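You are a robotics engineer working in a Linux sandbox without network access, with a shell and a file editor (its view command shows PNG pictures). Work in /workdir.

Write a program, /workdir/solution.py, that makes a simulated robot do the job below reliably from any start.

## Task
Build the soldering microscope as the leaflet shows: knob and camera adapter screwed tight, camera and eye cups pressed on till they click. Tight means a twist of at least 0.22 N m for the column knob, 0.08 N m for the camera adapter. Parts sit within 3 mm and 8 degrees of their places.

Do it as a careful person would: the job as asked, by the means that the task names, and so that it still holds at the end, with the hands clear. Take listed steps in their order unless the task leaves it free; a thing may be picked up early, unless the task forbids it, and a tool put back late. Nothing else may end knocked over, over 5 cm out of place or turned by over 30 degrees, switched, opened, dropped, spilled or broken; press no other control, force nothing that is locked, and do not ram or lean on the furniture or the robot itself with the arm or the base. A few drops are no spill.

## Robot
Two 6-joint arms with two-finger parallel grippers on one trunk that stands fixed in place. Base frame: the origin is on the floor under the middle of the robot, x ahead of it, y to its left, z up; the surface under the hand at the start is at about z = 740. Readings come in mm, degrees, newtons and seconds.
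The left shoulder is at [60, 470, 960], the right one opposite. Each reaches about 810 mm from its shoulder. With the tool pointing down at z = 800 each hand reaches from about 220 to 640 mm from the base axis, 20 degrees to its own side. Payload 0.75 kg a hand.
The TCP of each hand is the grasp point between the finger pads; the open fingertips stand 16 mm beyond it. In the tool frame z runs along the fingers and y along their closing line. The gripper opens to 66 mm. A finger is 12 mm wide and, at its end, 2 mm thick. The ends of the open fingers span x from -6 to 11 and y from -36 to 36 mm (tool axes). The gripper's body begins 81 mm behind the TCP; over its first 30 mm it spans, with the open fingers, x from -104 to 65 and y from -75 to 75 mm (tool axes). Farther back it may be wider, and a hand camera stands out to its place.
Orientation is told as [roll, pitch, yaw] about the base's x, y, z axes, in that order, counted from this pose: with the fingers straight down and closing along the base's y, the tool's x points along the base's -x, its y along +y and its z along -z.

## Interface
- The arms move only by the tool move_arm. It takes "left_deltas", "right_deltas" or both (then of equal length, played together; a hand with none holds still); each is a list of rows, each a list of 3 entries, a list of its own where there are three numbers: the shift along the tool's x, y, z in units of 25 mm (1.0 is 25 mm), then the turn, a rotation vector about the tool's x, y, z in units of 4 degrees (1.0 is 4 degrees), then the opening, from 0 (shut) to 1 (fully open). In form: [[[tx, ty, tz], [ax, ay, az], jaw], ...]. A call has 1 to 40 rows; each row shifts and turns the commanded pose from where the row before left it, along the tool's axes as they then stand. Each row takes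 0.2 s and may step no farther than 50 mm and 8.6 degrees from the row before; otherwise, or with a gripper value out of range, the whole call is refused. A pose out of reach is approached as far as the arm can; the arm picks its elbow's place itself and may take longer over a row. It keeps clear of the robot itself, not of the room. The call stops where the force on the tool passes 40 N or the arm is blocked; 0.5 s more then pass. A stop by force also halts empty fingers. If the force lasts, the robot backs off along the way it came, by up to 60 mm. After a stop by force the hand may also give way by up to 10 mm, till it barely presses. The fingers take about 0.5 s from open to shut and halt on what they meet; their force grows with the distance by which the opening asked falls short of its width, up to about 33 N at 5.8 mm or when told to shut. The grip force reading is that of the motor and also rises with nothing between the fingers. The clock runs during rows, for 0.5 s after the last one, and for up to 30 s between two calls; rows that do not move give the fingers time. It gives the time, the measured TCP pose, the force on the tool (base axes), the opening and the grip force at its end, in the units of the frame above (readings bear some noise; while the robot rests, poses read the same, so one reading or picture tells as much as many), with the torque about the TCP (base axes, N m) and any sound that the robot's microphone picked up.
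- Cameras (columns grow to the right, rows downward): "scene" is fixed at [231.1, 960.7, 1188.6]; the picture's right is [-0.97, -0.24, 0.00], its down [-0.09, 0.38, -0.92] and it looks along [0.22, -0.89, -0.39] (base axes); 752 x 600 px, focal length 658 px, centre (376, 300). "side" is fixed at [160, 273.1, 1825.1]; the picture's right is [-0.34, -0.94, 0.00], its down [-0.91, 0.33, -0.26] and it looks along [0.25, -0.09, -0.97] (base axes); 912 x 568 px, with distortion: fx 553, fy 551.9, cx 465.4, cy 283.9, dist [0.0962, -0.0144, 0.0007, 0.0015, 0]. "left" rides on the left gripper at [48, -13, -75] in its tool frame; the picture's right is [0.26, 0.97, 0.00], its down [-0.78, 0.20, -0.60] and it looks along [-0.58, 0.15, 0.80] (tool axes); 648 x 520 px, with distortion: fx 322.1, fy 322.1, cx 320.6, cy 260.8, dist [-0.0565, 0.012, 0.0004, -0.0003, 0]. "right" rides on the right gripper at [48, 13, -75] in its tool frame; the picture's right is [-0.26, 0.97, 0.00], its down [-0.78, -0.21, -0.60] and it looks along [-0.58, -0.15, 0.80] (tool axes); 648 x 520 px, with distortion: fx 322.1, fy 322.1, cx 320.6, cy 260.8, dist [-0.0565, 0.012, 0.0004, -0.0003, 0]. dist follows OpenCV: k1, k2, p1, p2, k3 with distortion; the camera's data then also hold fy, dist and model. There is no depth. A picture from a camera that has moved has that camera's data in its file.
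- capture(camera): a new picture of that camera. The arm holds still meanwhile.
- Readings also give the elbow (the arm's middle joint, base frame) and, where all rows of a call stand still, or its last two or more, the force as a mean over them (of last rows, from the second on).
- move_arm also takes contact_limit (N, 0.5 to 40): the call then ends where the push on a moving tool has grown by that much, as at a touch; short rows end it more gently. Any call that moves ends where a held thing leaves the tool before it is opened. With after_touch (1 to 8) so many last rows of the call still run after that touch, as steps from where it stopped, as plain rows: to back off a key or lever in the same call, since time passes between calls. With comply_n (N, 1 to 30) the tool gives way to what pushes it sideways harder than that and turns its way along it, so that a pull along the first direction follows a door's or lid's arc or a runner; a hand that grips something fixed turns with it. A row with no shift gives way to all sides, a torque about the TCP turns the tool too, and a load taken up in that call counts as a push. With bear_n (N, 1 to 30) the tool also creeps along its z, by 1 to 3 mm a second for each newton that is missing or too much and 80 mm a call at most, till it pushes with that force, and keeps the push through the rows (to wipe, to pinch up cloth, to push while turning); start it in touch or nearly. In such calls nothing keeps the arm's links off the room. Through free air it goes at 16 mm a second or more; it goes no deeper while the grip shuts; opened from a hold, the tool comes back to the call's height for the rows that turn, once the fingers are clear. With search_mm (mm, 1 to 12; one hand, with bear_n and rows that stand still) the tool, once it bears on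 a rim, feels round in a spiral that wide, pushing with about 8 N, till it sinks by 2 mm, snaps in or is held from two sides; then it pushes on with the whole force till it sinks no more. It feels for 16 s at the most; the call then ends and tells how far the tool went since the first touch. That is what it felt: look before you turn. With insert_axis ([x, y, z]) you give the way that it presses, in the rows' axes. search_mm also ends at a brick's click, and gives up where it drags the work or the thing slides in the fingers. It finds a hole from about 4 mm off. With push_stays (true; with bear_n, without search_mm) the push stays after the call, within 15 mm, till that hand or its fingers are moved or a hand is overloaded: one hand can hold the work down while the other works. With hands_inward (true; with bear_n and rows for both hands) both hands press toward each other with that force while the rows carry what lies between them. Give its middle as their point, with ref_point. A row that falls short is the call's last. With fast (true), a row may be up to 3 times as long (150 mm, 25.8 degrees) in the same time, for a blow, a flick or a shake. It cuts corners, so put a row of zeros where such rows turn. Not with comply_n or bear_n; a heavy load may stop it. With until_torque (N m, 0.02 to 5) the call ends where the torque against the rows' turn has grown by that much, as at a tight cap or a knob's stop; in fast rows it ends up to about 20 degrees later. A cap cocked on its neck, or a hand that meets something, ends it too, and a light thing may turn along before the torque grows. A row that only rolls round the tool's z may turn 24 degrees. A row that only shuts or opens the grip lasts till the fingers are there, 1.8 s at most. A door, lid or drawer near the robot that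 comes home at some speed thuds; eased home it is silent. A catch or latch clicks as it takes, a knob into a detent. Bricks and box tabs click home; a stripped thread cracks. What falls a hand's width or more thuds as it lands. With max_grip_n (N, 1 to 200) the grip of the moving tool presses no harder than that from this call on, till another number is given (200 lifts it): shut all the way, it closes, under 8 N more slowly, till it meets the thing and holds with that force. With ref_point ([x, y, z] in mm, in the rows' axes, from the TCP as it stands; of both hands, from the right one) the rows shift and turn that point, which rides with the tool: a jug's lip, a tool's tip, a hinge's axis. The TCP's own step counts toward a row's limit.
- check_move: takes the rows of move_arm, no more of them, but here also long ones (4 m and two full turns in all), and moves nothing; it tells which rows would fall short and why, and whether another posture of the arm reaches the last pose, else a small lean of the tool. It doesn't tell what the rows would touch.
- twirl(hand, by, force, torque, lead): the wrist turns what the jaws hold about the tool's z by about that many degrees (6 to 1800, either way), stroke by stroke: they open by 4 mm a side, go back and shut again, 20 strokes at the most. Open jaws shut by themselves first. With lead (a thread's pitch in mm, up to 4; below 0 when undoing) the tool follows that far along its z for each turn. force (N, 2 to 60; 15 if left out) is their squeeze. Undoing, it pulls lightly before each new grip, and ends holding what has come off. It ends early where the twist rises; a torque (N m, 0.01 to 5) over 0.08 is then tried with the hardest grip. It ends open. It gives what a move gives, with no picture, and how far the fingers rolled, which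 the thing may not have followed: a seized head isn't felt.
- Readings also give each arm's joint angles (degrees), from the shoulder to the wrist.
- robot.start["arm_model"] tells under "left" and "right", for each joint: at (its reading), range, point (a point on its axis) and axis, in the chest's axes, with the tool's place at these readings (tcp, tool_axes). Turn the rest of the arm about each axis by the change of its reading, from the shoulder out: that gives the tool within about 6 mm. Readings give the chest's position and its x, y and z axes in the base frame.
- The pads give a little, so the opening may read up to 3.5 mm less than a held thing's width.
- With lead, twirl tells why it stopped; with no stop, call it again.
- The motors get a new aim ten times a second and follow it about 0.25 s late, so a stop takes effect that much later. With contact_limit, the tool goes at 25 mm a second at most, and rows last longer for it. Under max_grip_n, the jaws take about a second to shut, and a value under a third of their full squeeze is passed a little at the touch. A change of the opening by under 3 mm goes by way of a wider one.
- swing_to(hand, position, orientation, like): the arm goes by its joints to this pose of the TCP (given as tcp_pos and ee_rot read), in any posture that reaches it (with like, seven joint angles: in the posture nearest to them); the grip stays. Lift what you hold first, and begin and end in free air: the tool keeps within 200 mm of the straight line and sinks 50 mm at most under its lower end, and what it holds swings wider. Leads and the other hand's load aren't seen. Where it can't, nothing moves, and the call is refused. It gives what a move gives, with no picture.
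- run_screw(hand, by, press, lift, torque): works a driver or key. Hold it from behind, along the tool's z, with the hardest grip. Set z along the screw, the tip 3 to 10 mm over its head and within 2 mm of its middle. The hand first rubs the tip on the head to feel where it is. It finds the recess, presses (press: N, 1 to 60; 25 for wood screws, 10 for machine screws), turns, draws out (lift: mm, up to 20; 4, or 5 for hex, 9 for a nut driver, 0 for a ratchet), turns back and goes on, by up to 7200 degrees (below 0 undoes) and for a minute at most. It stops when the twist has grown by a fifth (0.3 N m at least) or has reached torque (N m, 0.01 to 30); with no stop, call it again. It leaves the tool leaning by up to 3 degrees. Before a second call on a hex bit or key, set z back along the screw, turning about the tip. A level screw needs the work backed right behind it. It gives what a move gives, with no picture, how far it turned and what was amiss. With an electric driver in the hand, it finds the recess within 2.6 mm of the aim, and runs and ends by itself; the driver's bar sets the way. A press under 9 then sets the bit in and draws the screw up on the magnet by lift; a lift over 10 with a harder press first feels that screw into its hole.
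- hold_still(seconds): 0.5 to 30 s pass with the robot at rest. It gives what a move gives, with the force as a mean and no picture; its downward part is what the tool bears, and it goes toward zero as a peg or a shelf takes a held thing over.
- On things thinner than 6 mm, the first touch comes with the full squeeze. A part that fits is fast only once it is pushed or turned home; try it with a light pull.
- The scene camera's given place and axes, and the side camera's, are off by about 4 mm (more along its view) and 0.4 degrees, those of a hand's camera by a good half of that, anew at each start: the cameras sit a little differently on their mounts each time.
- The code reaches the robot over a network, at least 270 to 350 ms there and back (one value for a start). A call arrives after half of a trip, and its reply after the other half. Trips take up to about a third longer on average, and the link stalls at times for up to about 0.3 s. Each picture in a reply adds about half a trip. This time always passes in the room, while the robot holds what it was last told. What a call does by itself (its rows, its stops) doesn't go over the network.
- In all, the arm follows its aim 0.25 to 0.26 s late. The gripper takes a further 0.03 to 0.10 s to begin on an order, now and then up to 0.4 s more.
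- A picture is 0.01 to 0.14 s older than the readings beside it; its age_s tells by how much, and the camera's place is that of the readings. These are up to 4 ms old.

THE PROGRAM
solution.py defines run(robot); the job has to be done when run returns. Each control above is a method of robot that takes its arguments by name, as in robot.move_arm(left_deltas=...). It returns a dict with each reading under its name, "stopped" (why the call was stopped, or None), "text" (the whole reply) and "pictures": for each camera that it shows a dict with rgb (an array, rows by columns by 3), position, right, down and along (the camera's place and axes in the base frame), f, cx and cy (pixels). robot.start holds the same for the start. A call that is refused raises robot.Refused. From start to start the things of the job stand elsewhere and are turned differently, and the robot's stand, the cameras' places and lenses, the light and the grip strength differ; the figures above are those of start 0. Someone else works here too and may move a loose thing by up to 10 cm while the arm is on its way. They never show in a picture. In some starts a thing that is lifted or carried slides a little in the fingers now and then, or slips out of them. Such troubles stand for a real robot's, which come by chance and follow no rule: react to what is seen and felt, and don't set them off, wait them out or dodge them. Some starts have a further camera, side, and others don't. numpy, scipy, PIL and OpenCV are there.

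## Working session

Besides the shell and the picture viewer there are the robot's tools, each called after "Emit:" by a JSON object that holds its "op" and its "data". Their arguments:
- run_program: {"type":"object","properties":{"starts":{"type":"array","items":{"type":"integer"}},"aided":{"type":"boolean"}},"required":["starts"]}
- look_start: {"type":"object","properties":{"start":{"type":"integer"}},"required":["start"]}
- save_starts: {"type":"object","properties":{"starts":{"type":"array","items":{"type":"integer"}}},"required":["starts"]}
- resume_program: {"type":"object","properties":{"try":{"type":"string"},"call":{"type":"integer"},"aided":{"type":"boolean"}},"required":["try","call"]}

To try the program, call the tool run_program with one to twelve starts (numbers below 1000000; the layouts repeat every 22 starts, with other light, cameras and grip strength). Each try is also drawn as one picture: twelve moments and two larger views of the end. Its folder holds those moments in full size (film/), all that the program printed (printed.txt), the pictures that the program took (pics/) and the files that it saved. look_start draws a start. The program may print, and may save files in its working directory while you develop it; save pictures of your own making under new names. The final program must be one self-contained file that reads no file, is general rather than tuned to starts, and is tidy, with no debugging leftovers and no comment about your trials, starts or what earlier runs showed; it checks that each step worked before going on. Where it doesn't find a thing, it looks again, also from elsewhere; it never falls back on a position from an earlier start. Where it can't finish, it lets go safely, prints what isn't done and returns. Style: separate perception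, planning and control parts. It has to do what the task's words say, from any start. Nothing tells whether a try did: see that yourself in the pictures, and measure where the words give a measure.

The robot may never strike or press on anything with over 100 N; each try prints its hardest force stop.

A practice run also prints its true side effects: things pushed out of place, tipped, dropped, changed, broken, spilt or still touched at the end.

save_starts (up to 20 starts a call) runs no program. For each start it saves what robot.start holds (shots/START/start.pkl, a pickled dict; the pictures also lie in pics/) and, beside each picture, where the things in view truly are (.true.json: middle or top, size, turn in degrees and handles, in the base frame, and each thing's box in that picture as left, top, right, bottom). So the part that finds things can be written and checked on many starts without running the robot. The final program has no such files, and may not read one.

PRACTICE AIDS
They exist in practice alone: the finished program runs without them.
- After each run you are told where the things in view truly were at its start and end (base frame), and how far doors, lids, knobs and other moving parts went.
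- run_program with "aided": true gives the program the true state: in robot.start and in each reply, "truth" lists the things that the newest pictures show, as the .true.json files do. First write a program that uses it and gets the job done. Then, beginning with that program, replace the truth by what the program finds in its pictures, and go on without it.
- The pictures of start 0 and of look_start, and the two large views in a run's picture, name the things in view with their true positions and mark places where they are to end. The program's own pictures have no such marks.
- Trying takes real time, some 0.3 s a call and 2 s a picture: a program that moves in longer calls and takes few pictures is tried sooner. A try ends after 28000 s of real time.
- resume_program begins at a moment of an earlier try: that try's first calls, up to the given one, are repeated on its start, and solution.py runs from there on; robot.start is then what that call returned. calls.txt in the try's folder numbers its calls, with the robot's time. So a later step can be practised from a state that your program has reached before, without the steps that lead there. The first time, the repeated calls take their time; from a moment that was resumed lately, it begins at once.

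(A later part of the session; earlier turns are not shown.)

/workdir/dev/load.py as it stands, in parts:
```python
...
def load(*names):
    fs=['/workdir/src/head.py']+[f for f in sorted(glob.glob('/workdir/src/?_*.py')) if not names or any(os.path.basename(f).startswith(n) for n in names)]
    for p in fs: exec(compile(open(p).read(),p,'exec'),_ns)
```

View /workdir/runs/030_start0/film.png

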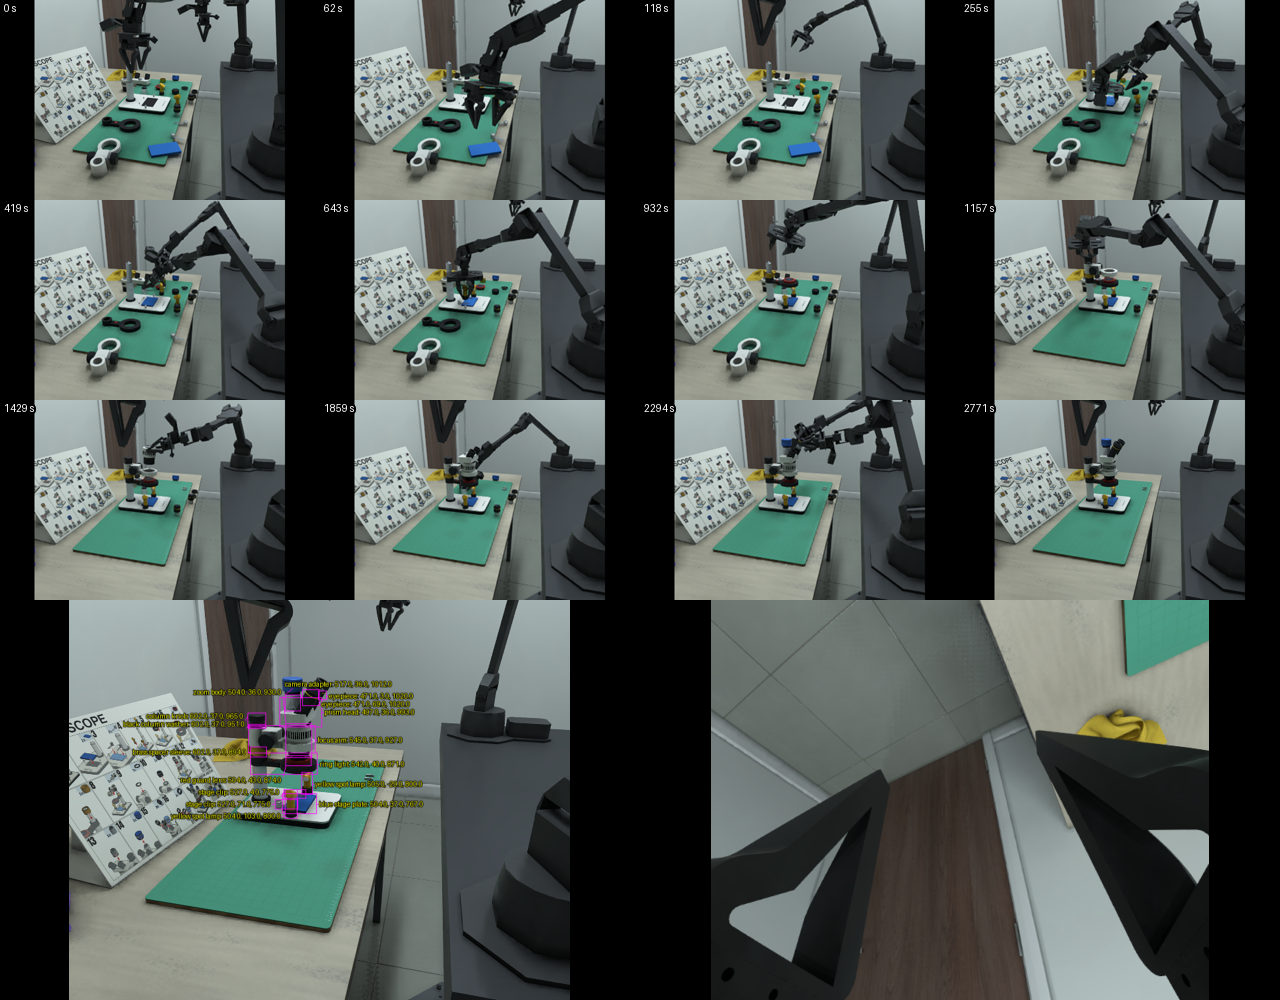

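```bash
cd /workdir && for s in 0 1 2 3 8 9 11 12 13 20; do echo "== $s"; sed -n '/DONE 18/,$p' runs/030_start$s/notes.txt | grep -v DONE | cut -c1-230 | sed 's/knob:[^ ]* //; s/adap:[^ ]*//' ; done
```

```text
== 0
943 review [bg 1033/1366 | bg 1041/1262] [3.7, 0.4, 2.2] ring:-4/0 focu:0/0 head:-2/0 
947 poke T(  1 -0 -0)[185/225 bg 70/72] 2.3 1.8 (-9.3 1.2 -0.7) (-4.1 7.2 1.2) ring:-4/0 focu:0/0 head:-2/0 
949 poke T(  1 -0 -0)[150/197 bg 68/68] 1.9 1.4 (-0.2 -1.1 0.4) (-5.0 7.4 2.1) ring:-4/0 focu:0/0 head:-2/0 
951 poke T(  1  1 -0)[150/196 bg 69/70] 1.2 0.9 (0.3 -0.8 0.2) (-3.4 7.6 1.3) ring:-4/0 focu:0/0 head:-1/0 
953 poke T(  1  0 -0)[146/194 bg 67/68] 0.2 0.2 (1.0 -1.2 1.3) (-3.3 7.9 1.1) ring:-4/0 focu:0/0 head:-1/0 
958 poke T(  1  0  0)[43/58 bg 369/418] 4.3 7.4 (-0.4 14.4 0.4) (-7.9 2.4 4.2) ring:-4/0 focu:0/0 head:0/0 
960 poke T(  2  0  1)[44/58 bg 415/481] 4.6 7.8 (3.7 6.0 0.1) (-9.8 9.0 3.5) ring:-4/0 focu:0/0 head:0/0 
962 poke T(  2  0  1)[46/62 bg 424/507] 4.7 8.0 (6.6 5.6 -0.5) (-10.4 9.0 3.7) ring:-4/0 focu:0/0 head:0/0 
964 poke T(  2  0  1)[46/61 bg 430/511] 4.7 8.0 (6.4 5.4 -0.3) (-9.4 8.1 3.1) ring:-4/0 focu:0/0 head:0/0 
970 review [bg 1013/1349 | bg 952/1161] [3.5, 0.2, -0.0] ring:-4/0 focu:0/0 head:0/0 
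974 poke T(  2 -0  1)[43/59 bg 372/412] 4.4 7.6 (-0.1 14.6 -0.7) (-7.3 2.5 3.0) ring:-4/0 focu:0/0 head:0/0 
976 poke T(  2  1  1)[41/56 bg 381/472] 4.6 7.8 (1.3 6.2 -0.6) (-12.5 10.8 5.2) ring:-3/0 focu:0/0 head:0/0 
978 poke T(  2  1  1)[42/56 bg 431/490] 4.5 7.7 (1.3 5.9 -0.7) (-16.0 14.2 5.8) ring:-3/0 focu:0/0 head:0/0 
980 poke T(  1  1  1)[40/55 bg 434/490] 4.4 7.5 (1.2 5.7 -1.2) (-15.3 13.1 5.2) ring:-3/0 focu:0/0 head:0/0 
986 review [bg 1014/1364 | bg 926/1113] [3.4, 0.0, -0.0] ring:-3/0 focu:0/0 head:0/0 
990 poke T(  1  0  1)[39/54 bg 351/395] 4.4 7.5 (-0.9 13.9 -0.9) (-7.8 1.8 3.8) ring:-3/0 focu:0/0 head:0/0 
992 poke T(  1  0  1)[42/57 bg 385/457] 4.2 7.2 (0.1 5.7 -0.8) (-14.7 11.2 4.7) ring:-3/0 focu:0/0 head:0/0 
994 poke T(  1 -0  1)[44/57 bg 417/473] 4.1 7.0 (1.3 5.6 0.1) (-16.4 14.2 5.3) ring:-3/0 focu:0/0 head:0/0 
996 poke T(  1  1  1)[42/56 bg 387/463] 4.3 7.4 (0.9 5.6 -1.2) (-16.5 14.7 5.0) ring:-3/0 focu:0/0 head:0/0 
998 FINISHED
== 1
890 review [bg 996/1192 | bg 966/1181] [0.9, 3.3, -3.6] ring:-1/0 focu:-3/0 head:0/0 
894 poke T( -1 -0  0)[41/63 bg 299/361] 3.4 5.9 (-0.2 13.1 -0.7) (-7.6 3.0 2.7) ring:-1/0 focu:-3/0 head:0/0 
896 poke T( -2 -0  1)[40/62 bg 276/344] 3.4 5.9 (2.0 4.9 -0.4) (-10.0 6.0 3.8) ring:-1/0 focu:-3/0 head:0/0 
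898 poke T( -0  1  1)[41/59 bg 273/335] 3.1 5.3 (0.4 4.2 0.2) (-15.5 13.9 4.4) ring:-1/0 focu:-3/0 head:1/0 
900 poke T( -1  1  1)[39/63 bg 284/338] 3.1 5.3 (4.4 3.6 -0.3) (-9.2 9.8 2.5) ring:-1/0 focu:-3/0 head:1/0 
906 poke T( -1  0  0)[136/176 bg 179/208] -3.9 2.0 (-9.2 0.4 -0.5) (-4.6 5.4 1.5) ring:-1/0 focu:-3/0 head:1/0 
908 poke T( -0 -1  0)[124/159 bg 181/200] -3.4 1.8 (-0.4 -1.4 -0.0) (-4.0 5.4 2.2) ring:-1/0 focu:-3/0 head:0/0 
910 poke T( -1 -0  1)[102/138 bg 180/198] -2.1 1.2 (0.2 -0.9 0.3) (-6.0 5.7 2.5) ring:-1/0 focu:-3/0 head:-1/0 
912 poke T( -1 -0  1)[97/138 bg 175/195] -1.0 0.6 (0.9 -0.5 0.3) (-3.5 5.1 1.2) ring:-1/0 focu:-3/0 head:-2/0 
917 poke T( -1  1  1)[44/59 bg 485/536] 2.2 3.7 (-1.6 9.9 0.5) (-5.8 2.2 3.2) ring:-1/0 focu:-3/0 head:-2/0 
919 poke T( -1  1  1)[44/59 bg 417/490] 2.3 3.9 (0.1 0.8 -0.4) (-6.1 2.3 2.7) ring:-1/0 focu:-3/0 head:-2/0 
921 poke T( -1  1  1)[45/59 bg 438/501] 2.2 3.7 (1.1 0.7 -0.6) (-9.0 6.8 3.9) ring:-1/0 focu:-3/0 head:-2/0 
923 poke T( -1  1  1)[46/63 bg 437/516] 2.3 3.8 (2.1 0.5 -0.5) (-10.1 9.0 4.3) ring:-1/0 focu:-3/0 head:-2/0 
929 review [bg 1139/1371 | bg 973/1204] [0.7, 2.8, -0.6] ring:-1/0 focu:-3/0 head:-2/0 
933 poke T( -0  0  0)[46/63 bg 307/367] 3.1 5.3 (0.8 11.4 -0.0) (-7.3 3.5 2.2) ring:-1/0 focu:-3/0 head:-2/0 
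935 poke T( -1  1  1)[48/62 bg 285/342] 3.1 5.3 (3.5 3.3 -0.4) (-8.6 7.4 2.9) ring:-1/0 focu:-3/0 head:-2/0 
937 poke T( -2 -0  1)[51/62 bg 270/334] 3.2 5.4 (2.5 3.7 -0.3) (-11.1 12.6 2.3) ring:-1/0 focu:-3/0 head:-2/0 
939 poke T( -0  1  1)[48/57 bg 271/330] 3.4 5.8 (-1.2 3.6 0.2) (-14.7 13.6 4.2) ring:-1/0 focu:-2/0 head:-2/0 
945 review [bg 1136/1363 | bg 1002/1224] [0.6, 2.4, -0.6] ring:0/0 focu:-2/0 head:-2/0 
949 poke T( -0  0  1)[43/61 bg 299/364] 2.3 3.9 (1.7 11.0 -0.7) (-5.7 3.2 1.7) ring:0/0 focu:-2/0 head:-2/0 
951 poke T( -0  1  1)[53/62 bg 278/335] 2.6 4.4 (2.6 2.7 0.8) (-7.9 8.5 1.9) ring:0/0 focu:-2/0 head:-2/0 
953 poke T( -0  1  1)[50/62 bg 281/336] 2.8 4.8 (3.1 2.8 -0.1) (-7.4 6.7 3.0) ring:0/0 focu:-2/0 head:-2/0 
955 poke T( -0  1  1)[50/62 bg 278/339] 2.7 4.5 (3.9 2.3 -0.7) (-8.6 7.5 2.9) ring:0/0 focu:-2/0 head:-2/0 
957 FINISHED
== 2
859 review [bg 1097/1397 | bg 1189/1478] [-2.1, 1.5, 7.2] ring:2/0 focu:-1/0 head:-9/0 
863 poke T(  0  2 -0)[78/118 bg 290/392] 1.7 3.0 (1.3 10.4 0.3) (-7.1 4.6 2.9) ring:2/0 focu:-1/0 head:-9/0 
865 poke T(  0  1  0)[71/114 bg 288/375] 1.5 2.7 (1.6 1.4 -1.2) (-6.3 5.4 2.1) ring:2/0 focu:-1/0 head:-9/0 
867 poke T(  0  2 -0)[68/111 bg 286/372] 1.4 2.6 (0.7 1.4 -0.6) (-10.9 10.6 2.8) ring:2/0 focu:-1/0 head:-9/0 
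869 poke T( -0  2  0)[76/110 bg 311/393] 1.5 2.7 (4.3 0.6 -0.7) (-9.8 7.1 2.8) ring:2/0 focu:-1/0 head:-8/0 
875 poke T(  1  1  0)[109/130 bg 232/299] 8.2 4.4 (-11.7 4.1 0.6) (-2.4 -4.3 1.0) ring:2/0 focu:-1/0 head:-8/0 
877 poke T(  0  1  0)[113/156 bg 252/324] 6.0 3.3 (-2.4 1.6 0.1) (-5.4 -4.6 2.7) ring:2/0 focu:-1/0 head:-6/0 
879 poke T( -1  2 -0)[82/118 bg 230/318] 2.8 1.6 (1.0 2.6 1.2) (-3.8 -5.0 0.8) ring:2/0 focu:-1/0 head:-3/0 
881 poke T( -0  2  0)[123/153 bg 232/293] 0.7 0.4 (1.5 0.2 -1.0) (-3.5 -6.4 1.9) ring:2/0 focu:-1/0 head:-1/0 
886 poke T(  1 -2 -1)[87/108 bg 371/439] -5.3 9.0 (-0.1 -10.9 0.3) (-5.7 -2.7 2.4) ring:2/0 focu:-1/0 head:0/0 
888 poke T(  0 -1 -1)[77/99 bg 368/452] -5.2 8.7 (1.2 -3.4 -0.5) (-10.2 -5.7 3.2) ring:2/0 focu:-1/0 head:0/0 
890 poke T(  1 -1 -1)[75/96 bg 373/450] -4.4 7.5 (0.6 -3.0 -0.6) (-10.9 -10.9 3.9) ring:2/0 focu:-1/0 head:0/0 
892 poke T(  0  0 -1)[80/100 bg 370/459] -3.7 6.2 (4.0 -2.8 -1.5) (-8.3 -6.4 3.9) ring:2/0 focu:-1/0 head:0/0 
898 review [bg 997/1254 | bg 1124/1399] [-2.1, 1.2, -0.9] ring:2/0 focu:-1/0 head:0/0 
903 poke T( -0  2  0)[80/116 bg 278/389] 1.3 2.3 (0.8 9.6 -0.1) (-6.9 5.3 2.3) ring:2/0 focu:-1/0 head:0/0 
905 poke T( -0  2  0)[71/109 bg 279/371] 1.2 2.1 (0.4 1.0 0.1) (-10.0 9.5 2.9) ring:2/0 focu:-1/0 head:0/0 
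907 poke T( -0  2  1)[72/106 bg 283/376] 1.1 1.9 (1.9 0.6 -0.5) (-7.2 4.4 2.3) ring:2/0 focu:-1/0 head:0/0 
909 poke T( -0  3  0)[69/103 bg 291/383] 1.0 1.8 (2.7 0.1 -0.2) (-8.5 8.4 2.4) ring:2/0 focu:-1/0 head:0/0 
915 poke T(  1 -2 -1)[87/108 bg 383/443] -4.9 8.3 (-1.2 -11.0 1.3) (-5.7 -1.4 3.5) ring:2/0 focu:-1/0 head:0/0 
917 poke T(  1 -1 -1)[75/96 bg 376/455] -4.5 7.6 (0.6 -2.9 -1.1) (-6.8 -5.1 3.5) ring:2/0 focu:-1/0 head:0/0 
919 poke T(  0 -0 -1)[84/103 bg 362/451] -3.8 6.4 (3.6 -2.4 -1.2) (-6.9 -5.1 3.0) ring:2/0 focu:-1/0 head:0/0 
921 poke T(  0  0 -1)[83/103 bg 357/442] -3.5 5.9 (3.3 -2.3 -1.3) (-8.5 -7.6 3.4) ring:2/0 focu:-1/0 head:0/0 
927 review [bg 981/1215 | bg 1106/1382] [-2.0, 1.2, -0.9] ring:2/0 focu:-1/0 head:0/0 
932 poke T( -0  2  0)[72/110 bg 296/391] 1.2 2.2 (1.1 9.0 0.0) (-7.7 6.2 2.4) ring:2/0 focu:-1/0 head:0/0 
934 poke T( -0  2  1)[72/112 bg 275/371] 1.4 2.4 (0.3 1.2 0.4) (-8.2 5.3 2.5) ring:2/0 focu:-1/0 head:0/0 
936 poke T( -0  2  1)[73/104 bg 282/376] 1.2 2.2 (1.8 0.7 -0.0) (-7.7 5.0 2.9) ring:2/0 focu:-1/0 head:0/0 
938 poke T( -0  2  1)[71/104 bg 289/385] 1.1 2.0 (3.6 0.1 -0.1) (-9.4 7.6 3.5) ring:2/0 focu:-1/0 head:0/0 
944 poke T(  1 -1 -1)[90/108 bg 382/439] -4.7 8.0 (-1.5 -11.6 1.1) (-5.9 -2.9 2.9) ring:2/0 focu:-1/0 head:0/0 
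946 poke T(  1 -1 -1)[77/97 bg 370/455] -4.3 7.4 (0.8 -2.8 -0.8) (-6.7 -5.4 3.0) ring:2/0 focu:-1/0 head:0/0 
948 poke T(  1 -0 -1)[79/100 bg 361/448] -3.5 6.0 (3.1 -2.1 -1.6) (-7.0 -3.8 2.9) ring:2/0 focu:-1/0 head:0/0 
950 poke T(  0  0 -1)[82/102 bg 364/448] -3.2 5.5 (2.8 -2.3 -1.6) (-7.9 -6.6 3.1) ring:2/0 focu:-1/0 head:0/0 
952 FINISHED
== 3
889 review [bg 893/1125 | bg 1055/1267] [0.3, 3.0, 14.6] ring:0/0 focu:-3/0 head:-18/0 
893 poke T( -2 -5  0)[106/148 bg 371/471] 3.2 5.9 (0.4 13.2 -1.2) (-8.7 6.2 1.9) ring:0/0 focu:-3/0 head:-18/0 
895 poke T( -2 -5  0)[94/138 bg 365/443] 3.2 6.0 (2.6 3.7 -1.6) (-11.2 9.7 2.7) ring:0/0 focu:-3/0 head:-18/0 
897 poke T( -2 -5  0)[100/138 bg 379/464] 3.1 5.7 (6.6 3.2 -2.3) (-10.2 9.9 1.5) ring:0/0 focu:-3/0 head:-18/0 
899 poke T( -2 -5  0)[96/139 bg 368/461] 3.0 5.7 (5.2 3.2 -2.5) (-13.3 14.7 3.5) ring:0/0 focu:-3/0 head:-17/0 
905 poke T( -3 -5 -0)[102/123 bg 277/346] 14.7 8.6 (-13.5 6.8 2.0) (-3.5 -4.4 2.7) ring:0/0 focu:-3/0 head:-17/0 
907 poke T( -3 -5  1)[74/146 bg 276/356] 10.8 6.6 (-4.4 2.0 0.5) (-10.4 -7.4 3.2) ring:0/0 focu:-3/0 head:-13/1 
909 poke T( -4 -5 -1)[75/121 bg 254/332] 1.1 0.8 (2.5 1.4 0.9) (-4.2 -4.1 2.2) ring:0/0 focu:-3/0 head:-3/0 
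911 poke T( -4 -5 -0)[62/116 bg 259/337] -0.5 -0.4 (3.5 -0.4 -0.9) (-5.7 -3.8 1.4) ring:0/0 focu:-3/0 head:-2/0 
916 review [bg 1006/1215 | bg 1111/1379] [0.1, 2.6, -1.4] ring:0/0 focu:-3/0 head:-1/0 
920 poke T( -2 -4  0)[98/147 bg 371/476] 2.8 5.2 (1.6 13.1 -1.6) (-8.8 7.3 2.2) ring:0/0 focu:-3/0 head:-1/0 
922 poke T( -2 -4  0)[90/132 bg 352/435] 2.8 5.2 (0.6 2.8 -0.1) (-11.6 8.9 3.5) ring:0/0 focu:-3/0 head:-1/0 
924 poke T( -2 -4  0)[92/139 bg 364/453] 2.8 5.3 (4.3 2.8 -1.7) (-9.9 9.2 3.4) ring:0/0 focu:-3/0 head:-1/0 
926 poke T( -2 -4  0)[94/136 bg 374/457] 2.8 5.1 (5.9 2.6 -1.6) (-13.7 14.2 3.4) ring:0/0 focu:-3/0 head:-1/0 
932 review [bg 1056/1302 | bg 986/1188] [0.1, 2.3, -1.5] ring:0/0 focu:-3/0 head:-1/0 
936 poke T( -2 -4  0)[105/150 bg 376/471] 2.7 4.9 (1.4 13.3 -3.0) (-10.5 7.5 2.9) ring:0/0 focu:-3/0 head:-1/0 
938 poke T( -2 -4  0)[93/132 bg 351/436] 2.7 4.9 (0.6 2.5 0.2) (-14.3 14.6 4.7) ring:0/0 focu:-3/0 head:-1/0 
940 poke T( -2 -4  0)[92/137 bg 368/451] 2.6 4.9 (4.3 2.4 -0.9) (-10.5 9.4 3.5) ring:0/0 focu:-3/0 head:-1/0 
942 poke T( -2 -4  0)[88/130 bg 361/454] 2.5 4.6 (5.8 2.1 -0.9) (-12.6 13.8 2.7) ring:0/0 focu:-2/0 head:-1/0 
944 FINISHED
== 8
904 review [bg 958/1153 | bg 871/1083] [-0.2, -1.4, 2.5] ring:0/0 focu:1/0 head:-1/0 
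908 poke T( -0 -0 -0)[81/121 bg 412/525] -1.5 2.4 (-1.1 -11.9 0.7) (3.9 -0.7 -4.2) ring:0/0 focu:1/0 head:-1/0 
910 poke T( -0 -1 -1)[85/112 bg 400/512] -1.7 2.8 (0.5 -1.7 0.0) (2.7 -5.7 -3.9) ring:0/0 focu:1/0 head:-1/0 
912 poke T( -0 -1 -1)[79/109 bg 405/516] -1.7 2.9 (1.0 -1.5 -0.2) (2.3 -3.1 -3.1) ring:0/0 focu:1/0 head:-1/0 
914 poke T( -0 -1 -1)[86/117 bg 406/512] -1.7 2.8 (2.6 -0.8 0.2) (4.5 -3.2 -2.7) ring:0/0 focu:1/0 head:-2/0 
920 poke T( -3 -1 -1)[43/53 bg 168/243] 3.0 1.7 (-6.0 1.3 4.3) (-2.4 -3.4 0.8) ring:0/0 focu:1/0 head:-2/0 
922 poke T( -4 -1 -1)[54/62 bg 145/222] 2.1 1.2 (0.1 0.8 0.0) (-2.6 -3.1 0.7) ring:0/0 focu:1/0 head:-2/0 
924 poke T( -4 -0 -1)[57/64 bg 145/223] 1.1 0.6 (1.0 -0.3 -0.2) (-3.1 -2.8 2.0) ring:0/0 focu:1/0 head:-1/0 
926 poke T( -4 -0 -1)[83/93 bg 157/224] -0.4 -0.2 (2.0 0.3 -0.4) (-2.4 -3.7 1.9) ring:0/0 focu:1/0 head:0/0 
931 review [bg 978/1194 | bg 896/1148] [0.0, -0.8, 0.5] ring:0/0 focu:1/0 head:0/0 
935 poke T( -1 -1 -1)[83/113 bg 406/533] -0.9 1.5 (-1.7 -9.6 0.3) (4.6 -1.0 -3.5) ring:0/0 focu:1/0 head:0/0 
937 poke T( -1 -1 -1)[82/109 bg 410/519] -1.1 1.8 (0.4 -0.7 0.4) (3.4 -0.8 -4.7) ring:0/0 focu:1/0 head:0/0 
939 poke T( -1 -1 -1)[79/109 bg 413/521] -0.9 1.4 (0.9 -0.3 1.0) (1.2 -1.5 -2.0) ring:0/0 focu:1/0 head:0/0 
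941 poke T( -1 -1 -1)[80/105 bg 402/517] -1.0 1.7 (0.8 -0.3 0.2) (2.8 -0.8 -3.4) ring:0/0 focu:1/0 head:0/0 
947 review [bg 932/1148 | bg 1029/1354] [0.0, -0.9, 0.8] ring:0/0 focu:1/0 head:0/0 
951 poke T( -1 -1 -1)[86/120 bg 409/526] -1.1 1.8 (-1.9 -8.7 -0.4) (1.9 -1.3 -4.7) ring:0/0 focu:1/0 head:0/0 
953 poke T( -1 -1 -1)[85/110 bg 398/514] -1.1 1.8 (1.2 -0.5 -0.7) (3.3 -3.5 -3.1) ring:0/0 focu:1/0 head:0/0 
955 poke T( -1 -1 -1)[84/110 bg 405/516] -1.3 2.2 (1.9 -0.6 -0.3) (4.4 -0.5 -4.5) ring:0/0 focu:1/0 head:0/0 
957 poke T( -1 -1 -1)[84/110 bg 400/510] -1.2 2.0 (2.0 -0.1 -0.1) (4.3 -2.6 -4.5) ring:0/0 focu:1/0 head:0/0 
959 FINISHED
== 9
820 review [bg 955/1177 | bg 882/1099] [4.2, 0.8, -42.6] ring:-4/0 focu:0/0 head:42/0 
824 poke T(  1 -0  0)[31/45 bg 263/347] 1.1 1.8 (0.1 7.9 -0.3) (-5.8 3.1 3.1) ring:-4/0 focu:0/0 head:42/0 
826 poke T(  1 -0  0)[29/50 bg 269/350] 1.3 2.2 (0.5 1.3 -0.3) (-6.0 3.8 2.6) ring:-4/0 focu:0/0 head:42/0 
828 poke T(  1  0  0)[32/53 bg 276/349] 1.5 2.5 (2.1 1.0 0.0) (-7.4 8.7 1.9) ring:-4/0 focu:0/0 head:42/0 
830 poke T(  1  0  0)[31/53 bg 274/347] 1.5 2.6 (2.5 0.9 -0.1) (-6.9 7.5 2.7) ring:-4/0 focu:0/0 head:42/0 
836 poke T( -1 -1 -0)[59/71 bg 162/242] -43.7 38.8 (-30.9 -31.6 2.6) (-3.3 -10.7 0.4) ring:-4/0 focu:0/0 head:42/0 
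838 poke T( -1 -2 -0)[105/149 bg 121/193] -37.9 34.7 (-7.4 6.6 0.9) (-6.4 -10.3 0.9) ring:-4/0 focu:0/0 head:31/0 
840 poke T( -1 -0 -0)[123/158 bg 113/173] -33.6 31.4 (-5.2 8.3 0.3) (-6.5 -8.9 1.1) ring:-4/0 focu:0/0 head:30/0 
842 poke T( -1  0 -0)[136/151 bg 117/173] -30.6 28.9 (-6.2 7.5 0.5) (-5.8 -7.8 0.8) ring:-4/0 focu:0/0 head:30/0 
848 poke T(  0  1  1)[39/55 bg 405/457] 5.3 9.1 (0.2 14.6 2.4) (-6.3 3.4 3.2) ring:-4/0 focu:0/0 head:28/0 
850 poke T(  1  0  1)[37/52 bg 450/515] 5.2 8.9 (1.3 6.6 1.0) (-11.7 11.2 6.1) ring:-4/0 focu:0/0 head:28/0 
852 poke T(  1 -0  0)[37/52 bg 451/515] 4.6 8.0 (1.5 5.8 0.7) (-17.8 21.4 8.3) ring:-3/0 focu:0/0 head:29/0 
854 poke T(  1  0  1)[29/33 bg 431/536] 4.9 8.4 (1.4 5.7 -4.6) (-13.8 16.0 3.8) ring:-3/0 focu:1/0 head:29/0 
860 review [bg 1076/1293 | bg 954/1189] [2.5, -1.1, -28.0] ring:-2/0 focu:2/0 head:30/0 
864 poke T(  1  0 -0)[22/46 bg 271/333] -1.0 1.6 (0.8 -7.6 0.5) (-5.4 -3.3 2.5) ring:-2/0 focu:2/0 head:30/0 
866 poke T(  1  0 -0)[23/37 bg 273/332] -1.3 2.2 (1.3 -2.7 -1.1) (-6.1 -3.8 3.2) ring:-2/0 focu:2/0 head:30/0 
868 poke T(  1 -1 -0)[19/37 bg 269/334] -1.1 1.9 (2.6 -2.0 -1.9) (-7.4 -8.0 4.0) ring:-2/0 focu:1/0 head:30/0 
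870 poke T(  1 -0  0)[24/37 bg 265/328] -1.5 2.5 (-0.0 -2.8 -1.3) (-11.9 -13.5 4.2) ring:-2/0 focu:1/0 head:29/0 
876 poke T(  0 -1 -0)[168/219 bg 113/126] -27.7 21.9 (-25.5 -13.1 1.0) (0.4 -5.3 -3.3) ring:-2/0 focu:1/0 head:29/0 
878 poke T( -0 -1 -0)[159/207 bg 145/152] -20.3 16.9 (-11.2 -5.6 -0.8) (-0.3 -6.2 -3.9) ring:-2/0 focu:1/0 head:22/0 
880 poke T(  1 -1 -0)[133/187 bg 158/170] -4.4 4.0 (-1.3 -0.3 0.7) (-0.5 -5.2 -2.0) ring:-2/0 focu:1/0 head:5/0 
882 poke T(  1 -0 -0)[137/185 bg 154/178] -2.3 2.2 (-0.1 0.1 0.3) (-1.5 -3.5 -2.1) ring:-2/0 focu:1/0 head:3/0 
888 poke T(  1  0  0)[37/54 bg 401/446] 3.4 5.8 (1.8 11.0 1.2) (-6.4 3.2 2.0) ring:-2/0 focu:1/0 head:2/0 
890 poke T(  1  0  0)[35/52 bg 488/539] 3.7 6.2 (-0.0 3.8 -0.7) (-10.3 11.4 5.4) ring:-2/0 focu:1/0 head:2/0 
892 poke T(  1 -0  0)[35/51 bg 487/531] 3.4 5.9 (-0.4 3.5 -0.3) (-12.8 13.0 6.3) ring:-2/0 focu:2/0 head:2/0 
894 poke T(  1 -0  0)[35/49 bg 498/536] 3.4 5.7 (0.2 3.2 -0.7) (-13.6 16.2 6.7) ring:-2/0 focu:2/0 head:3/0 
900 review [bg 1117/1368 | bg 964/1232] [1.9, -1.5, -0.7] ring:-2/0 focu:2/0 head:3/0 
904 poke T(  0 -0  0)[20/38 bg 278/343] -1.4 2.5 (0.9 -10.9 0.4) (-4.7 -2.7 2.8) ring:-2/0 focu:2/0 head:3/0 
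906 poke T(  0 -0  0)[23/36 bg 265/330] -1.9 3.2 (0.4 -3.9 -0.3) (-7.7 -5.7 2.2) ring:-2/0 focu:2/0 head:3/0 
908 poke T(  0 -0  0)[25/48 bg 271/333] -1.5 2.6 (2.9 -2.7 -0.1) (-7.6 -7.0 3.1) ring:-2/0 focu:2/0 head:3/0 
910 poke T(  0 -0  0)[23/39 bg 275/334] -1.8 3.1 (3.4 -2.7 -1.6) (-7.6 -6.9 3.0) ring:-2/0 focu:2/0 head:3/0 
916 poke T(  0  1  0)[37/54 bg 404/453] 3.1 5.2 (0.5 11.4 1.7) (-6.6 3.0 3.7) ring:-2/0 focu:2/0 head:3/0 
918 poke T(  0  1  0)[35/50 bg 487/532] 3.0 5.1 (-0.4 2.8 -0.3) (-8.8 5.9 3.9) ring:-2/0 focu:2/0 head:3/0 
920 poke T(  0  0  0)[37/51 bg 511/562] 3.1 5.2 (2.4 2.8 -0.8) (-9.9 12.3 4.5) ring:-2/0 focu:2/0 head:3/0 
922 poke T(  0  0  1)[36/45 bg 514/571] 3.2 5.4 (3.0 2.6 -1.3) (-8.5 9.6 3.5) ring:-2/0 focu:2/0 head:3/0 
924 FINISHED
== 11
863 review [bg 1065/1287 | bg 899/1096] [-0.3, 0.4, 2.6] ring:0/0 focu:0/0 head:-3/0 
867 poke T( -2  1 -0)[98/126 bg 275/348] 3.0 1.5 (-8.0 2.4 0.4) (-2.8 -4.8 -0.2) ring:0/0 focu:0/0 head:-3/0 
869 poke T( -3  1 -0)[93/114 bg 244/345] 2.5 1.3 (-0.4 1.0 0.4) (-2.9 -3.8 1.0) ring:0/0 focu:0/0 head:-3/0 
871 poke T( -2  1 -0)[105/141 bg 272/362] 2.9 1.4 (-0.3 0.4 0.6) (-3.5 -4.5 1.0) ring:0/0 focu:0/0 head:-3/0 
873 poke T( -3  1 -1)[105/139 bg 253/357] 1.8 0.9 (0.9 1.3 0.3) (-4.6 -4.2 1.3) ring:0/0 focu:0/0 head:-2/0 
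879 review [bg 955/1132 | bg 933/1150] [-0.3, 0.4, 0.9] ring:0/0 focu:0/0 head:-1/0 
879 FINISHED
== 12
995 review [bg 1111/1308 | bg 1060/1230] [2.4, 1.2, 3.7] ring:-2/0 focu:-1/0 head:-5/0 
999 poke T( -0 -2  0)[20/52 bg 275/343] 0.9 1.5 (-0.3 7.7 -0.8) (-4.5 3.5 2.2) ring:-2/0 focu:-1/0 head:-5/0 
1001 poke T( -0 -2  0)[32/54 bg 269/335] 0.9 1.6 (0.9 1.6 -0.0) (-4.2 4.4 1.8) ring:-2/0 focu:-1/0 head:-5/0 
1003 poke T( -0 -2  0)[33/55 bg 272/338] 1.3 2.1 (1.4 1.7 -0.4) (-6.3 10.2 2.5) ring:-2/0 focu:-1/0 head:-5/0 
1005 poke T( -0 -2  0)[37/58 bg 282/342] 1.0 1.7 (2.8 0.8 0.0) (-5.8 9.6 3.3) ring:-2/0 focu:-1/0 head:-4/0 
1012 poke T( -1 -1  0)[169/221 bg 168/209] 3.4 2.5 (-8.9 1.8 0.4) (-2.1 -4.2 0.7) ring:-2/0 focu:-1/0 head:-4/0 
1014 poke T( -1 -1  0)[156/220 bg 142/179] 3.1 2.3 (-0.5 0.9 0.3) (-3.0 -4.9 1.3) ring:-2/0 focu:-1/0 head:-4/0 
1016 poke T( -1 -1  0)[162/225 bg 140/178] 1.7 1.3 (0.5 1.5 0.5) (-2.6 -5.4 1.7) ring:-2/0 focu:-1/0 head:-2/0 
1018 poke T( -1 -2  0)[170/223 bg 141/179] 0.6 0.5 (1.4 1.1 0.9) (-3.4 -4.0 1.4) ring:-2/0 focu:-1/0 head:-1/0 
1024 poke T(  1 -1  1)[35/52 bg 402/444] 3.5 5.9 (0.7 10.8 0.1) (-4.4 3.7 2.8) ring:-2/0 focu:-1/0 head:0/0 
1026 poke T(  1 -1  1)[39/56 bg 486/547] 3.5 5.9 (2.4 3.3 0.1) (-5.6 6.4 2.9) ring:-2/0 focu:0/0 head:0/0 
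1028 poke T(  1 -1  1)[38/55 bg 491/549] 2.8 4.8 (4.2 1.5 -0.3) (-6.6 10.8 3.7) ring:-1/0 focu:0/0 head:0/0 
1030 poke T(  1 -0  1)[40/55 bg 472/525] 2.4 4.1 (1.3 1.1 0.5) (-5.9 8.6 3.4) ring:-1/0 focu:1/0 head:1/0 
1037 review [bg 1213/1483 | bg 915/1120] [0.2, -1.3, -0.2] ring:0/0 focu:2/0 head:2/0 
1041 poke T( -0 -1  0)[24/39 bg 293/358] -1.5 2.6 (1.5 -11.1 0.6) (-3.8 -3.4 1.7) ring:0/0 focu:2/0 head:2/0 
1043 poke T( -0 -1 -0)[25/37 bg 279/345] -1.7 3.0 (1.3 -3.0 -0.6) (-6.0 -6.0 3.2) ring:0/0 focu:1/0 head:2/0 
1045 poke T( -0 -2 -0)[28/39 bg 291/353] -1.7 2.9 (3.6 -2.1 -1.3) (-5.9 -11.5 2.5) ring:0/0 focu:1/0 head:1/0 
1047 poke T( -0 -2 -0)[27/39 bg 287/348] -1.7 2.9 (3.4 -1.9 -1.4) (-6.0 -9.2 2.4) ring:0/0 focu:1/0 head:1/0 
1053 review [bg 1262/1489 | bg 1106/1390] [0.3, -0.8, 0.2] ring:0/0 focu:1/0 head:1/0 
1057 poke T( -0 -1 -0)[27/38 bg 298/358] -0.9 1.6 (1.4 -9.7 0.3) (-4.8 -2.4 2.5) ring:0/0 focu:1/0 head:1/0 
1059 poke T( -0 -1  0)[26/37 bg 285/349] -1.3 2.2 (1.1 -2.1 -0.2) (-5.2 -5.9 1.5) ring:0/0 focu:1/0 head:1/0 
1061 poke T( -0 -1 -0)[28/38 bg 287/353] -1.1 1.9 (3.5 -1.2 -0.6) (-5.1 -7.7 2.4) ring:0/0 focu:1/0 head:1/0 
1063 poke T( -0 -2 -0)[28/38 bg 290/350] -1.1 1.9 (2.9 -1.1 -1.0) (-4.8 -8.8 2.3) ring:0/0 focu:1/0 head:1/0 
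1065 FINISHED
== 13
917 review [bg 990/1162 | bg 879/1061] [0.2, -0.1, 3.2] ring:0/0 focu:0/0 head:-3/0 
921 poke T( -1  0  0)[94/135 bg 252/317] 3.6 1.8 (-7.7 0.6 1.6) (-2.1 -4.1 0.5) ring:0/0 focu:0/0 head:-3/0 
923 poke T( -2  0 -0)[91/121 bg 252/311] 3.3 1.7 (1.3 0.4 0.8) (-2.3 -3.7 1.3) ring:0/0 focu:0/0 head:-3/0 
925 poke T( -2  0 -0)[89/123 bg 249/308] 3.0 1.5 (1.3 -0.1 0.2) (-3.3 -4.2 2.4) ring:0/0 focu:0/0 head:-3/0 
927 poke T( -2  0 -1)[79/125 bg 254/311] 2.4 1.2 (2.0 1.0 -0.2) (-4.4 -5.0 1.3) ring:0/0 focu:0/0 head:-2/0 
933 review [bg 1060/1224 | bg 995/1198] [0.3, -0.1, 1.0] ring:0/0 focu:0/0 head:-1/0 
933 FINISHED
== 20
876 review [bg 1095/1358 | bg 1035/1269] [1.7, 1.8, 1.9] ring:-2/0 focu:-2/0 head:-4/0 
880 poke T(  2 -3  0)[64/80 bg 220/314] 2.0 3.6 (-0.3 9.5 0.9) (-5.8 2.6 2.4) ring:-2/0 focu:-2/0 head:-4/0 
882 poke T(  2 -3  1)[62/81 bg 222/313] 2.1 3.7 (1.2 1.8 -0.3) (-7.6 5.9 1.8) ring:-2/0 focu:-2/0 head:-4/0 
884 poke T(  2 -3  1)[57/79 bg 216/318] 2.2 3.9 (2.9 1.2 -0.8) (-7.1 7.3 2.3) ring:-2/0 focu:-2/0 head:-4/0 
886 poke T(  2 -3  1)[62/78 bg 221/319] 2.2 4.0 (3.0 1.2 -0.8) (-8.8 8.3 3.6) ring:-2/0 focu:-2/0 head:-4/0 
892 poke T(  2 -3  1)[205/260 bg 57/66] 1.7 1.1 (-8.9 1.4 2.6) (-4.0 -7.7 1.3) ring:-2/0 focu:-2/0 head:-4/0 
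894 poke T(  2 -4  1)[207/260 bg 24/34] 1.8 1.1 (1.2 1.0 0.0) (-4.5 -7.2 1.8) ring:-2/0 focu:-2/0 head:-4/0 
896 poke T(  2 -4  1)[208/260 bg 27/36] 1.2 0.8 (1.2 0.6 -0.1) (-4.6 -8.6 2.4) ring:-2/0 focu:-2/0 head:-3/0 
898 poke T(  2 -4  0)[216/260 bg 23/38] 0.3 0.2 (1.2 0.5 -0.3) (-4.0 -7.1 1.1) ring:-2/0 focu:-2/0 head:-3/0 
903 poke T(  1 -3  0)[33/66 bg 239/282] 2.8 4.9 (-2.0 10.3 -0.6) (-6.1 2.5 3.8) ring:-2/0 focu:-2/0 head:-2/0 
905 poke T(  1 -2  1)[44/64 bg 241/297] 3.2 5.7 (2.4 2.3 -0.4) (-6.8 3.8 2.8) ring:-2/0 focu:-2/0 head:-2/0 
907 poke T(  1 -2  1)[48/68 bg 238/295] 3.3 5.8 (3.8 1.7 -0.9) (-7.3 4.8 3.3) ring:-2/0 focu:-2/0 head:-2/0 
909 poke T(  1 -3  1)[38/64 bg 218/268] 3.8 6.6 (0.8 3.7 -1.4) (-9.3 6.6 5.0) ring:-2/0 focu:-2/0 head:-2/0 
915 review [bg 838/1071 | bg 961/1161] [1.7, 1.5, 0.4] ring:-2/0 focu:-2/0 head:-2/0 
919 poke T(  3 -3  0)[63/84 bg 220/328] 1.8 3.3 (1.2 9.4 -1.1) (-5.9 2.2 3.0) ring:-2/0 focu:-2/0 head:-2/0 
921 poke T(  3 -3  1)[58/75 bg 219/313] 1.8 3.2 (-0.3 1.2 0.0) (-8.8 6.7 2.8) ring:-2/0 focu:-2/0 head:-2/0 
923 poke T(  2 -3  1)[58/78 bg 219/315] 2.1 3.7 (2.4 1.0 -0.6) (-6.2 3.6 2.3) ring:-2/0 focu:-2/0 head:-2/0 
925 poke T(  3 -2  1)[54/75 bg 222/316] 2.0 3.5 (2.9 0.6 0.1) (-6.6 5.4 2.6) ring:-2/0 focu:-2/0 head:-2/0 
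930 poke T(  2 -4  0)[36/68 bg 226/273] 2.7 4.9 (-1.1 10.3 -0.9) (-6.7 3.0 2.6) ring:-2/0 focu:-2/0 head:-2/0 
932 poke T(  1 -4  1)[37/68 bg 241/299] 3.0 5.4 (2.8 2.7 -0.5) (-6.3 4.0 2.3) ring:-2/0 focu:-2/0 head:-2/0 
934 poke T(  1 -3  1)[46/66 bg 228/286] 3.2 5.7 (3.0 2.0 -1.5) (-9.3 9.8 3.7) ring:-2/0 focu:-2/0 head:-2/0 
936 poke T(  1 -3  1)[49/68 bg 226/287] 3.1 5.6 (3.6 1.9 -1.3) (-10.1 9.7 4.1) ring:-2/0 focu:-2/0 head:-2/0 
942 review [bg 836/1090 | bg 905/1125] [1.6, 1.4, 0.4] ring:-2/0 focu:-2/0 head:-2/0 
946 poke T(  3 -3  0)[57/80 bg 228/327] 1.7 3.0 (1.0 8.3 -0.6) (-5.7 3.9 2.2) ring:-2/0 focu:-2/0 head:-2/0 
948 poke T(  2 -3  1)[63/78 bg 221/316] 1.8 3.1 (0.2 1.0 -0.6) (-8.3 2.7 2.9) ring:-2/0 focu:-2/0 head:-2/0 
950 poke T(  3 -3  1)[64/79 bg 219/316] 1.7 3.0 (-0.5 0.8 -0.9) (-10.7 8.7 3.7) ring:-2/0 focu:-2/0 head:-2/0 
952 poke T(  3 -3  1)[61/82 bg 224/317] 1.8 3.3 (2.7 0.4 -1.2) (-8.2 7.4 3.3) ring:-2/0 focu:-1/0 head:-2/0 
957 poke T(  2 -3  1)[36/67 bg 228/276] 2.7 4.8 (-1.2 10.9 -0.1) (-5.7 2.6 4.1) ring:-2/0 focu:-1/0 head:-2/0 
959 poke T(  2 -3  1)[32/59 bg 227/283] 2.9 5.2 (0.2 2.4 -0.1) (-8.9 5.6 3.4) ring:-2/0 focu:-1/0 head:-2/0 
961 poke T(  1 -2  1)[50/69 bg 227/289] 3.1 5.6 (3.6 1.8 -0.9) (-10.2 10.5 4.7) ring:-2/0 focu:-1/0 head:-2/0 
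963 poke T(  1 -2  1)[46/67 bg 227/289] 3.0 5.3 (3.5 1.7 -0.5) (-9.2 6.4 4.1) ring:-2/0 focu:-1/0 head:-2/0 
965 FINISHED
```

```bash
cd /workdir && cat > dev/yw.py <<'E'
import sys,glob,pickle,re
# yw.py RUN: true yaws of ring light / focus arm / head at the end of each step
for d in sorted(glob.glob(f'/workdir/runs/{sys.argv[1]}_start*'),key=lambda d:int(d.split('start')[1])):
    L=pickle.load(open(d+'/lite.pk','rb')); st=dict(l.split() for l in open(d+'/states.txt'))
    def at(n,name):
        for i in range(n,max(n-25,0),-1):
            if L[i][0]=='capture':
                for t in L[i][2].get('truth') or []:
                    if name in t['name'] and t['centre'][2]>850: return t
    print(d[-7:])
    for name in ('ring light','focus arm','prism head'):
        out=''
        for k,n in st.items():
            t=at(int(n),name)
            if t: out+=f" {k[:-4]}:{t['yaw']+90:.0f}"
        print('   ',name[:5],out)
E
python dev/yw.py 030; python - <<'E'
import pickle
L=pickle.load(open('/workdir/runs/030_start0/lite.pk','rb'))
print([l for l in L if l[0]=='capture'][-1][2]['truth'][:2])
E
```

```text
_start0
    ring   5:-1 6:-3 7:-3 8:-3 9:-3 10:-4 11:-4 12:-4 13:-4 14:-4 15:-4 16:-4 17:-4 18:-4 all:-3
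    focus  8:0 9:0 10:-2 11:-2 12:-1 13:0 14:0 15:0 16:0 17:0 18:0 all:0
    prism  12:-4 13:-5 14:-5 15:-2 16:-2 17:-2 18:-2 all:0
_start1
    ring   5:0 6:0 7:1 8:1 9:1 10:-1 11:-1 12:-1 13:-1 14:-1 15:-1 16:-1 17:-1 18:-1 all:0
    focus  8:0 9:0 10:-2 11:-2 12:-2 13:-3 14:-3 15:-3 16:-3 17:-3 18:-3 all:-2
    prism  12:-2 13:-2 14:-2 15:1 16:0 17:0 18:0 all:-2
_start2
    ring   5:3 6:2 7:3 8:4 9:3 10:2 11:2 12:2 13:2 14:2 15:2 16:2 17:2 18:2 all:2
    focus  8:0 9:-1 10:-2 11:-2 12:-2 13:-1 14:-1 15:-1 16:-1 17:-1 18:-1 all:-1
    prism  12:-2 13:-3 14:-4 15:-3 16:-5 17:-5 18:-9 all:0
_start3
    ring   5:1 6:1 7:1 8:2 9:1 10:-1 11:-1 12:-1 13:0 14:0 15:0 16:0 17:0 18:0 all:0
    focus  8:-1 9:-1 10:-3 11:-4 12:-4 13:-3 14:-3 15:-3 16:-3 17:-3 18:-3 all:-2
    prism  12:-3 13:-12 14:-13 15:-13 16:-18 17:-17 18:-18 all:-1
_start8
    ring   5:0 6:0 7:0 8:0 9:0 10:-1 11:-1 12:-1 13:0 14:0 15:0 16:0 17:0 18:0 all:0
    focus  8:1 9:2 10:1 11:1 12:0 13:1 14:1 15:1 16:1 17:1 18:1 all:1
    prism  12:1 13:1 14:1 15:2 16:-1 17:0 18:-1 all:0
_start9
    ring   5:-1 6:-2 7:-3 8:-3 9:-4 10:-4 11:-4 12:-4 15:-4 16:-4 17:-4 18:-4 all:-2
    focus  8:0 9:-1 10:-2 11:-2 12:-2 15:0 16:0 17:0 18:0 all:2
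    prism  12:-1 15:45 16:42 17:43 18:42 all:3
start11
    ring   5:0 6:1 7:0 8:1 9:1 10:0 11:0 12:0 13:0 14:0 15:0 16:0 17:0 18:0 all:0
    focus  8:-1 9:-1 10:-2 11:-2 12:-2 13:0 14:0 15:0 16:0 17:0 18:0 all:0
    prism  12:-2 13:-2 14:-2 15:-1 16:-1 17:-2 18:-3 all:-1
start12
    ring   5:0 6:-1 7:-1 8:-1 9:-1 10:-2 11:-2 12:-2 13:-2 14:-2 15:-2 16:-2 17:-2 18:-2 all:0
    focus  8:0 9:0 10:-1 11:-1 12:-1 13:-1 14:-1 15:-1 16:-1 17:-1 18:-1 all:1
    prism  12:-1 13:-3 14:-4 15:-5 16:-5 17:-4 18:-5 all:1
start13
    ring   5:0 6:0 7:0 8:0 9:1 10:-1 11:-1 12:-1 13:0 14:0 15:0 16:0 17:0 18:0 all:0
    focus  8:0 9:1 10:-1 11:-1 12:0 13:0 14:0 15:0 16:0 17:0 18:0 all:0
    prism  12:-1 13:-2 14:-1 15:-1 16:-3 17:-3 18:-3 all:-1
start16
    ring   5:-1 6:-1 7:-2 8:-2 9:-2 10:-3 11:-3 12:-3 13:-2 14:-2 15:-2 16:-2
    focus  8:6 9:13 10:12 11:12 12:12 13:12 14:12 15:12 16:12
    prism  12:13 13:11 14:11 15:12 16:9
start20
    ring   5:-1 6:0 7:-1 8:-1 9:-1 10:-3 11:-3 12:-3 13:-2 14:-2 15:-2 16:-2 17:-2 18:-2 all:-2
    focus  8:-1 9:-1 10:-3 11:-3 12:-3 13:-2 14:-2 15:-2 16:-2 17:-2 18:-2 all:-1
    prism  12:-4 13:-2 14:-4 15:-3 16:-5 17:-3 18:-4 all:-2
start21
    ring   5:0 6:-1 7:-1 8:-2 9:-2 10:-4 11:-4 12:-4
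    focus  8:0 9:-1 10:-4 11:-4 12:-4
    prism  12:-4
[{'name': 'blue stage plate', 'centre': [504.0, 37.0, 767.0], 'size': [100.0, 56.0, 9.0], 'yaw': 90.0, 'tilt': 0, 'foot_top_z': [763.0, 772.0]}, {'name': 'stage clip', 'centre': [527.0, 4.0, 775.0], 'size': [16.0, 54.0, 17.0], 'yaw': -91.0, 'tilt': 0, 'foot_top_z': [767.0, 784.0]}]
```

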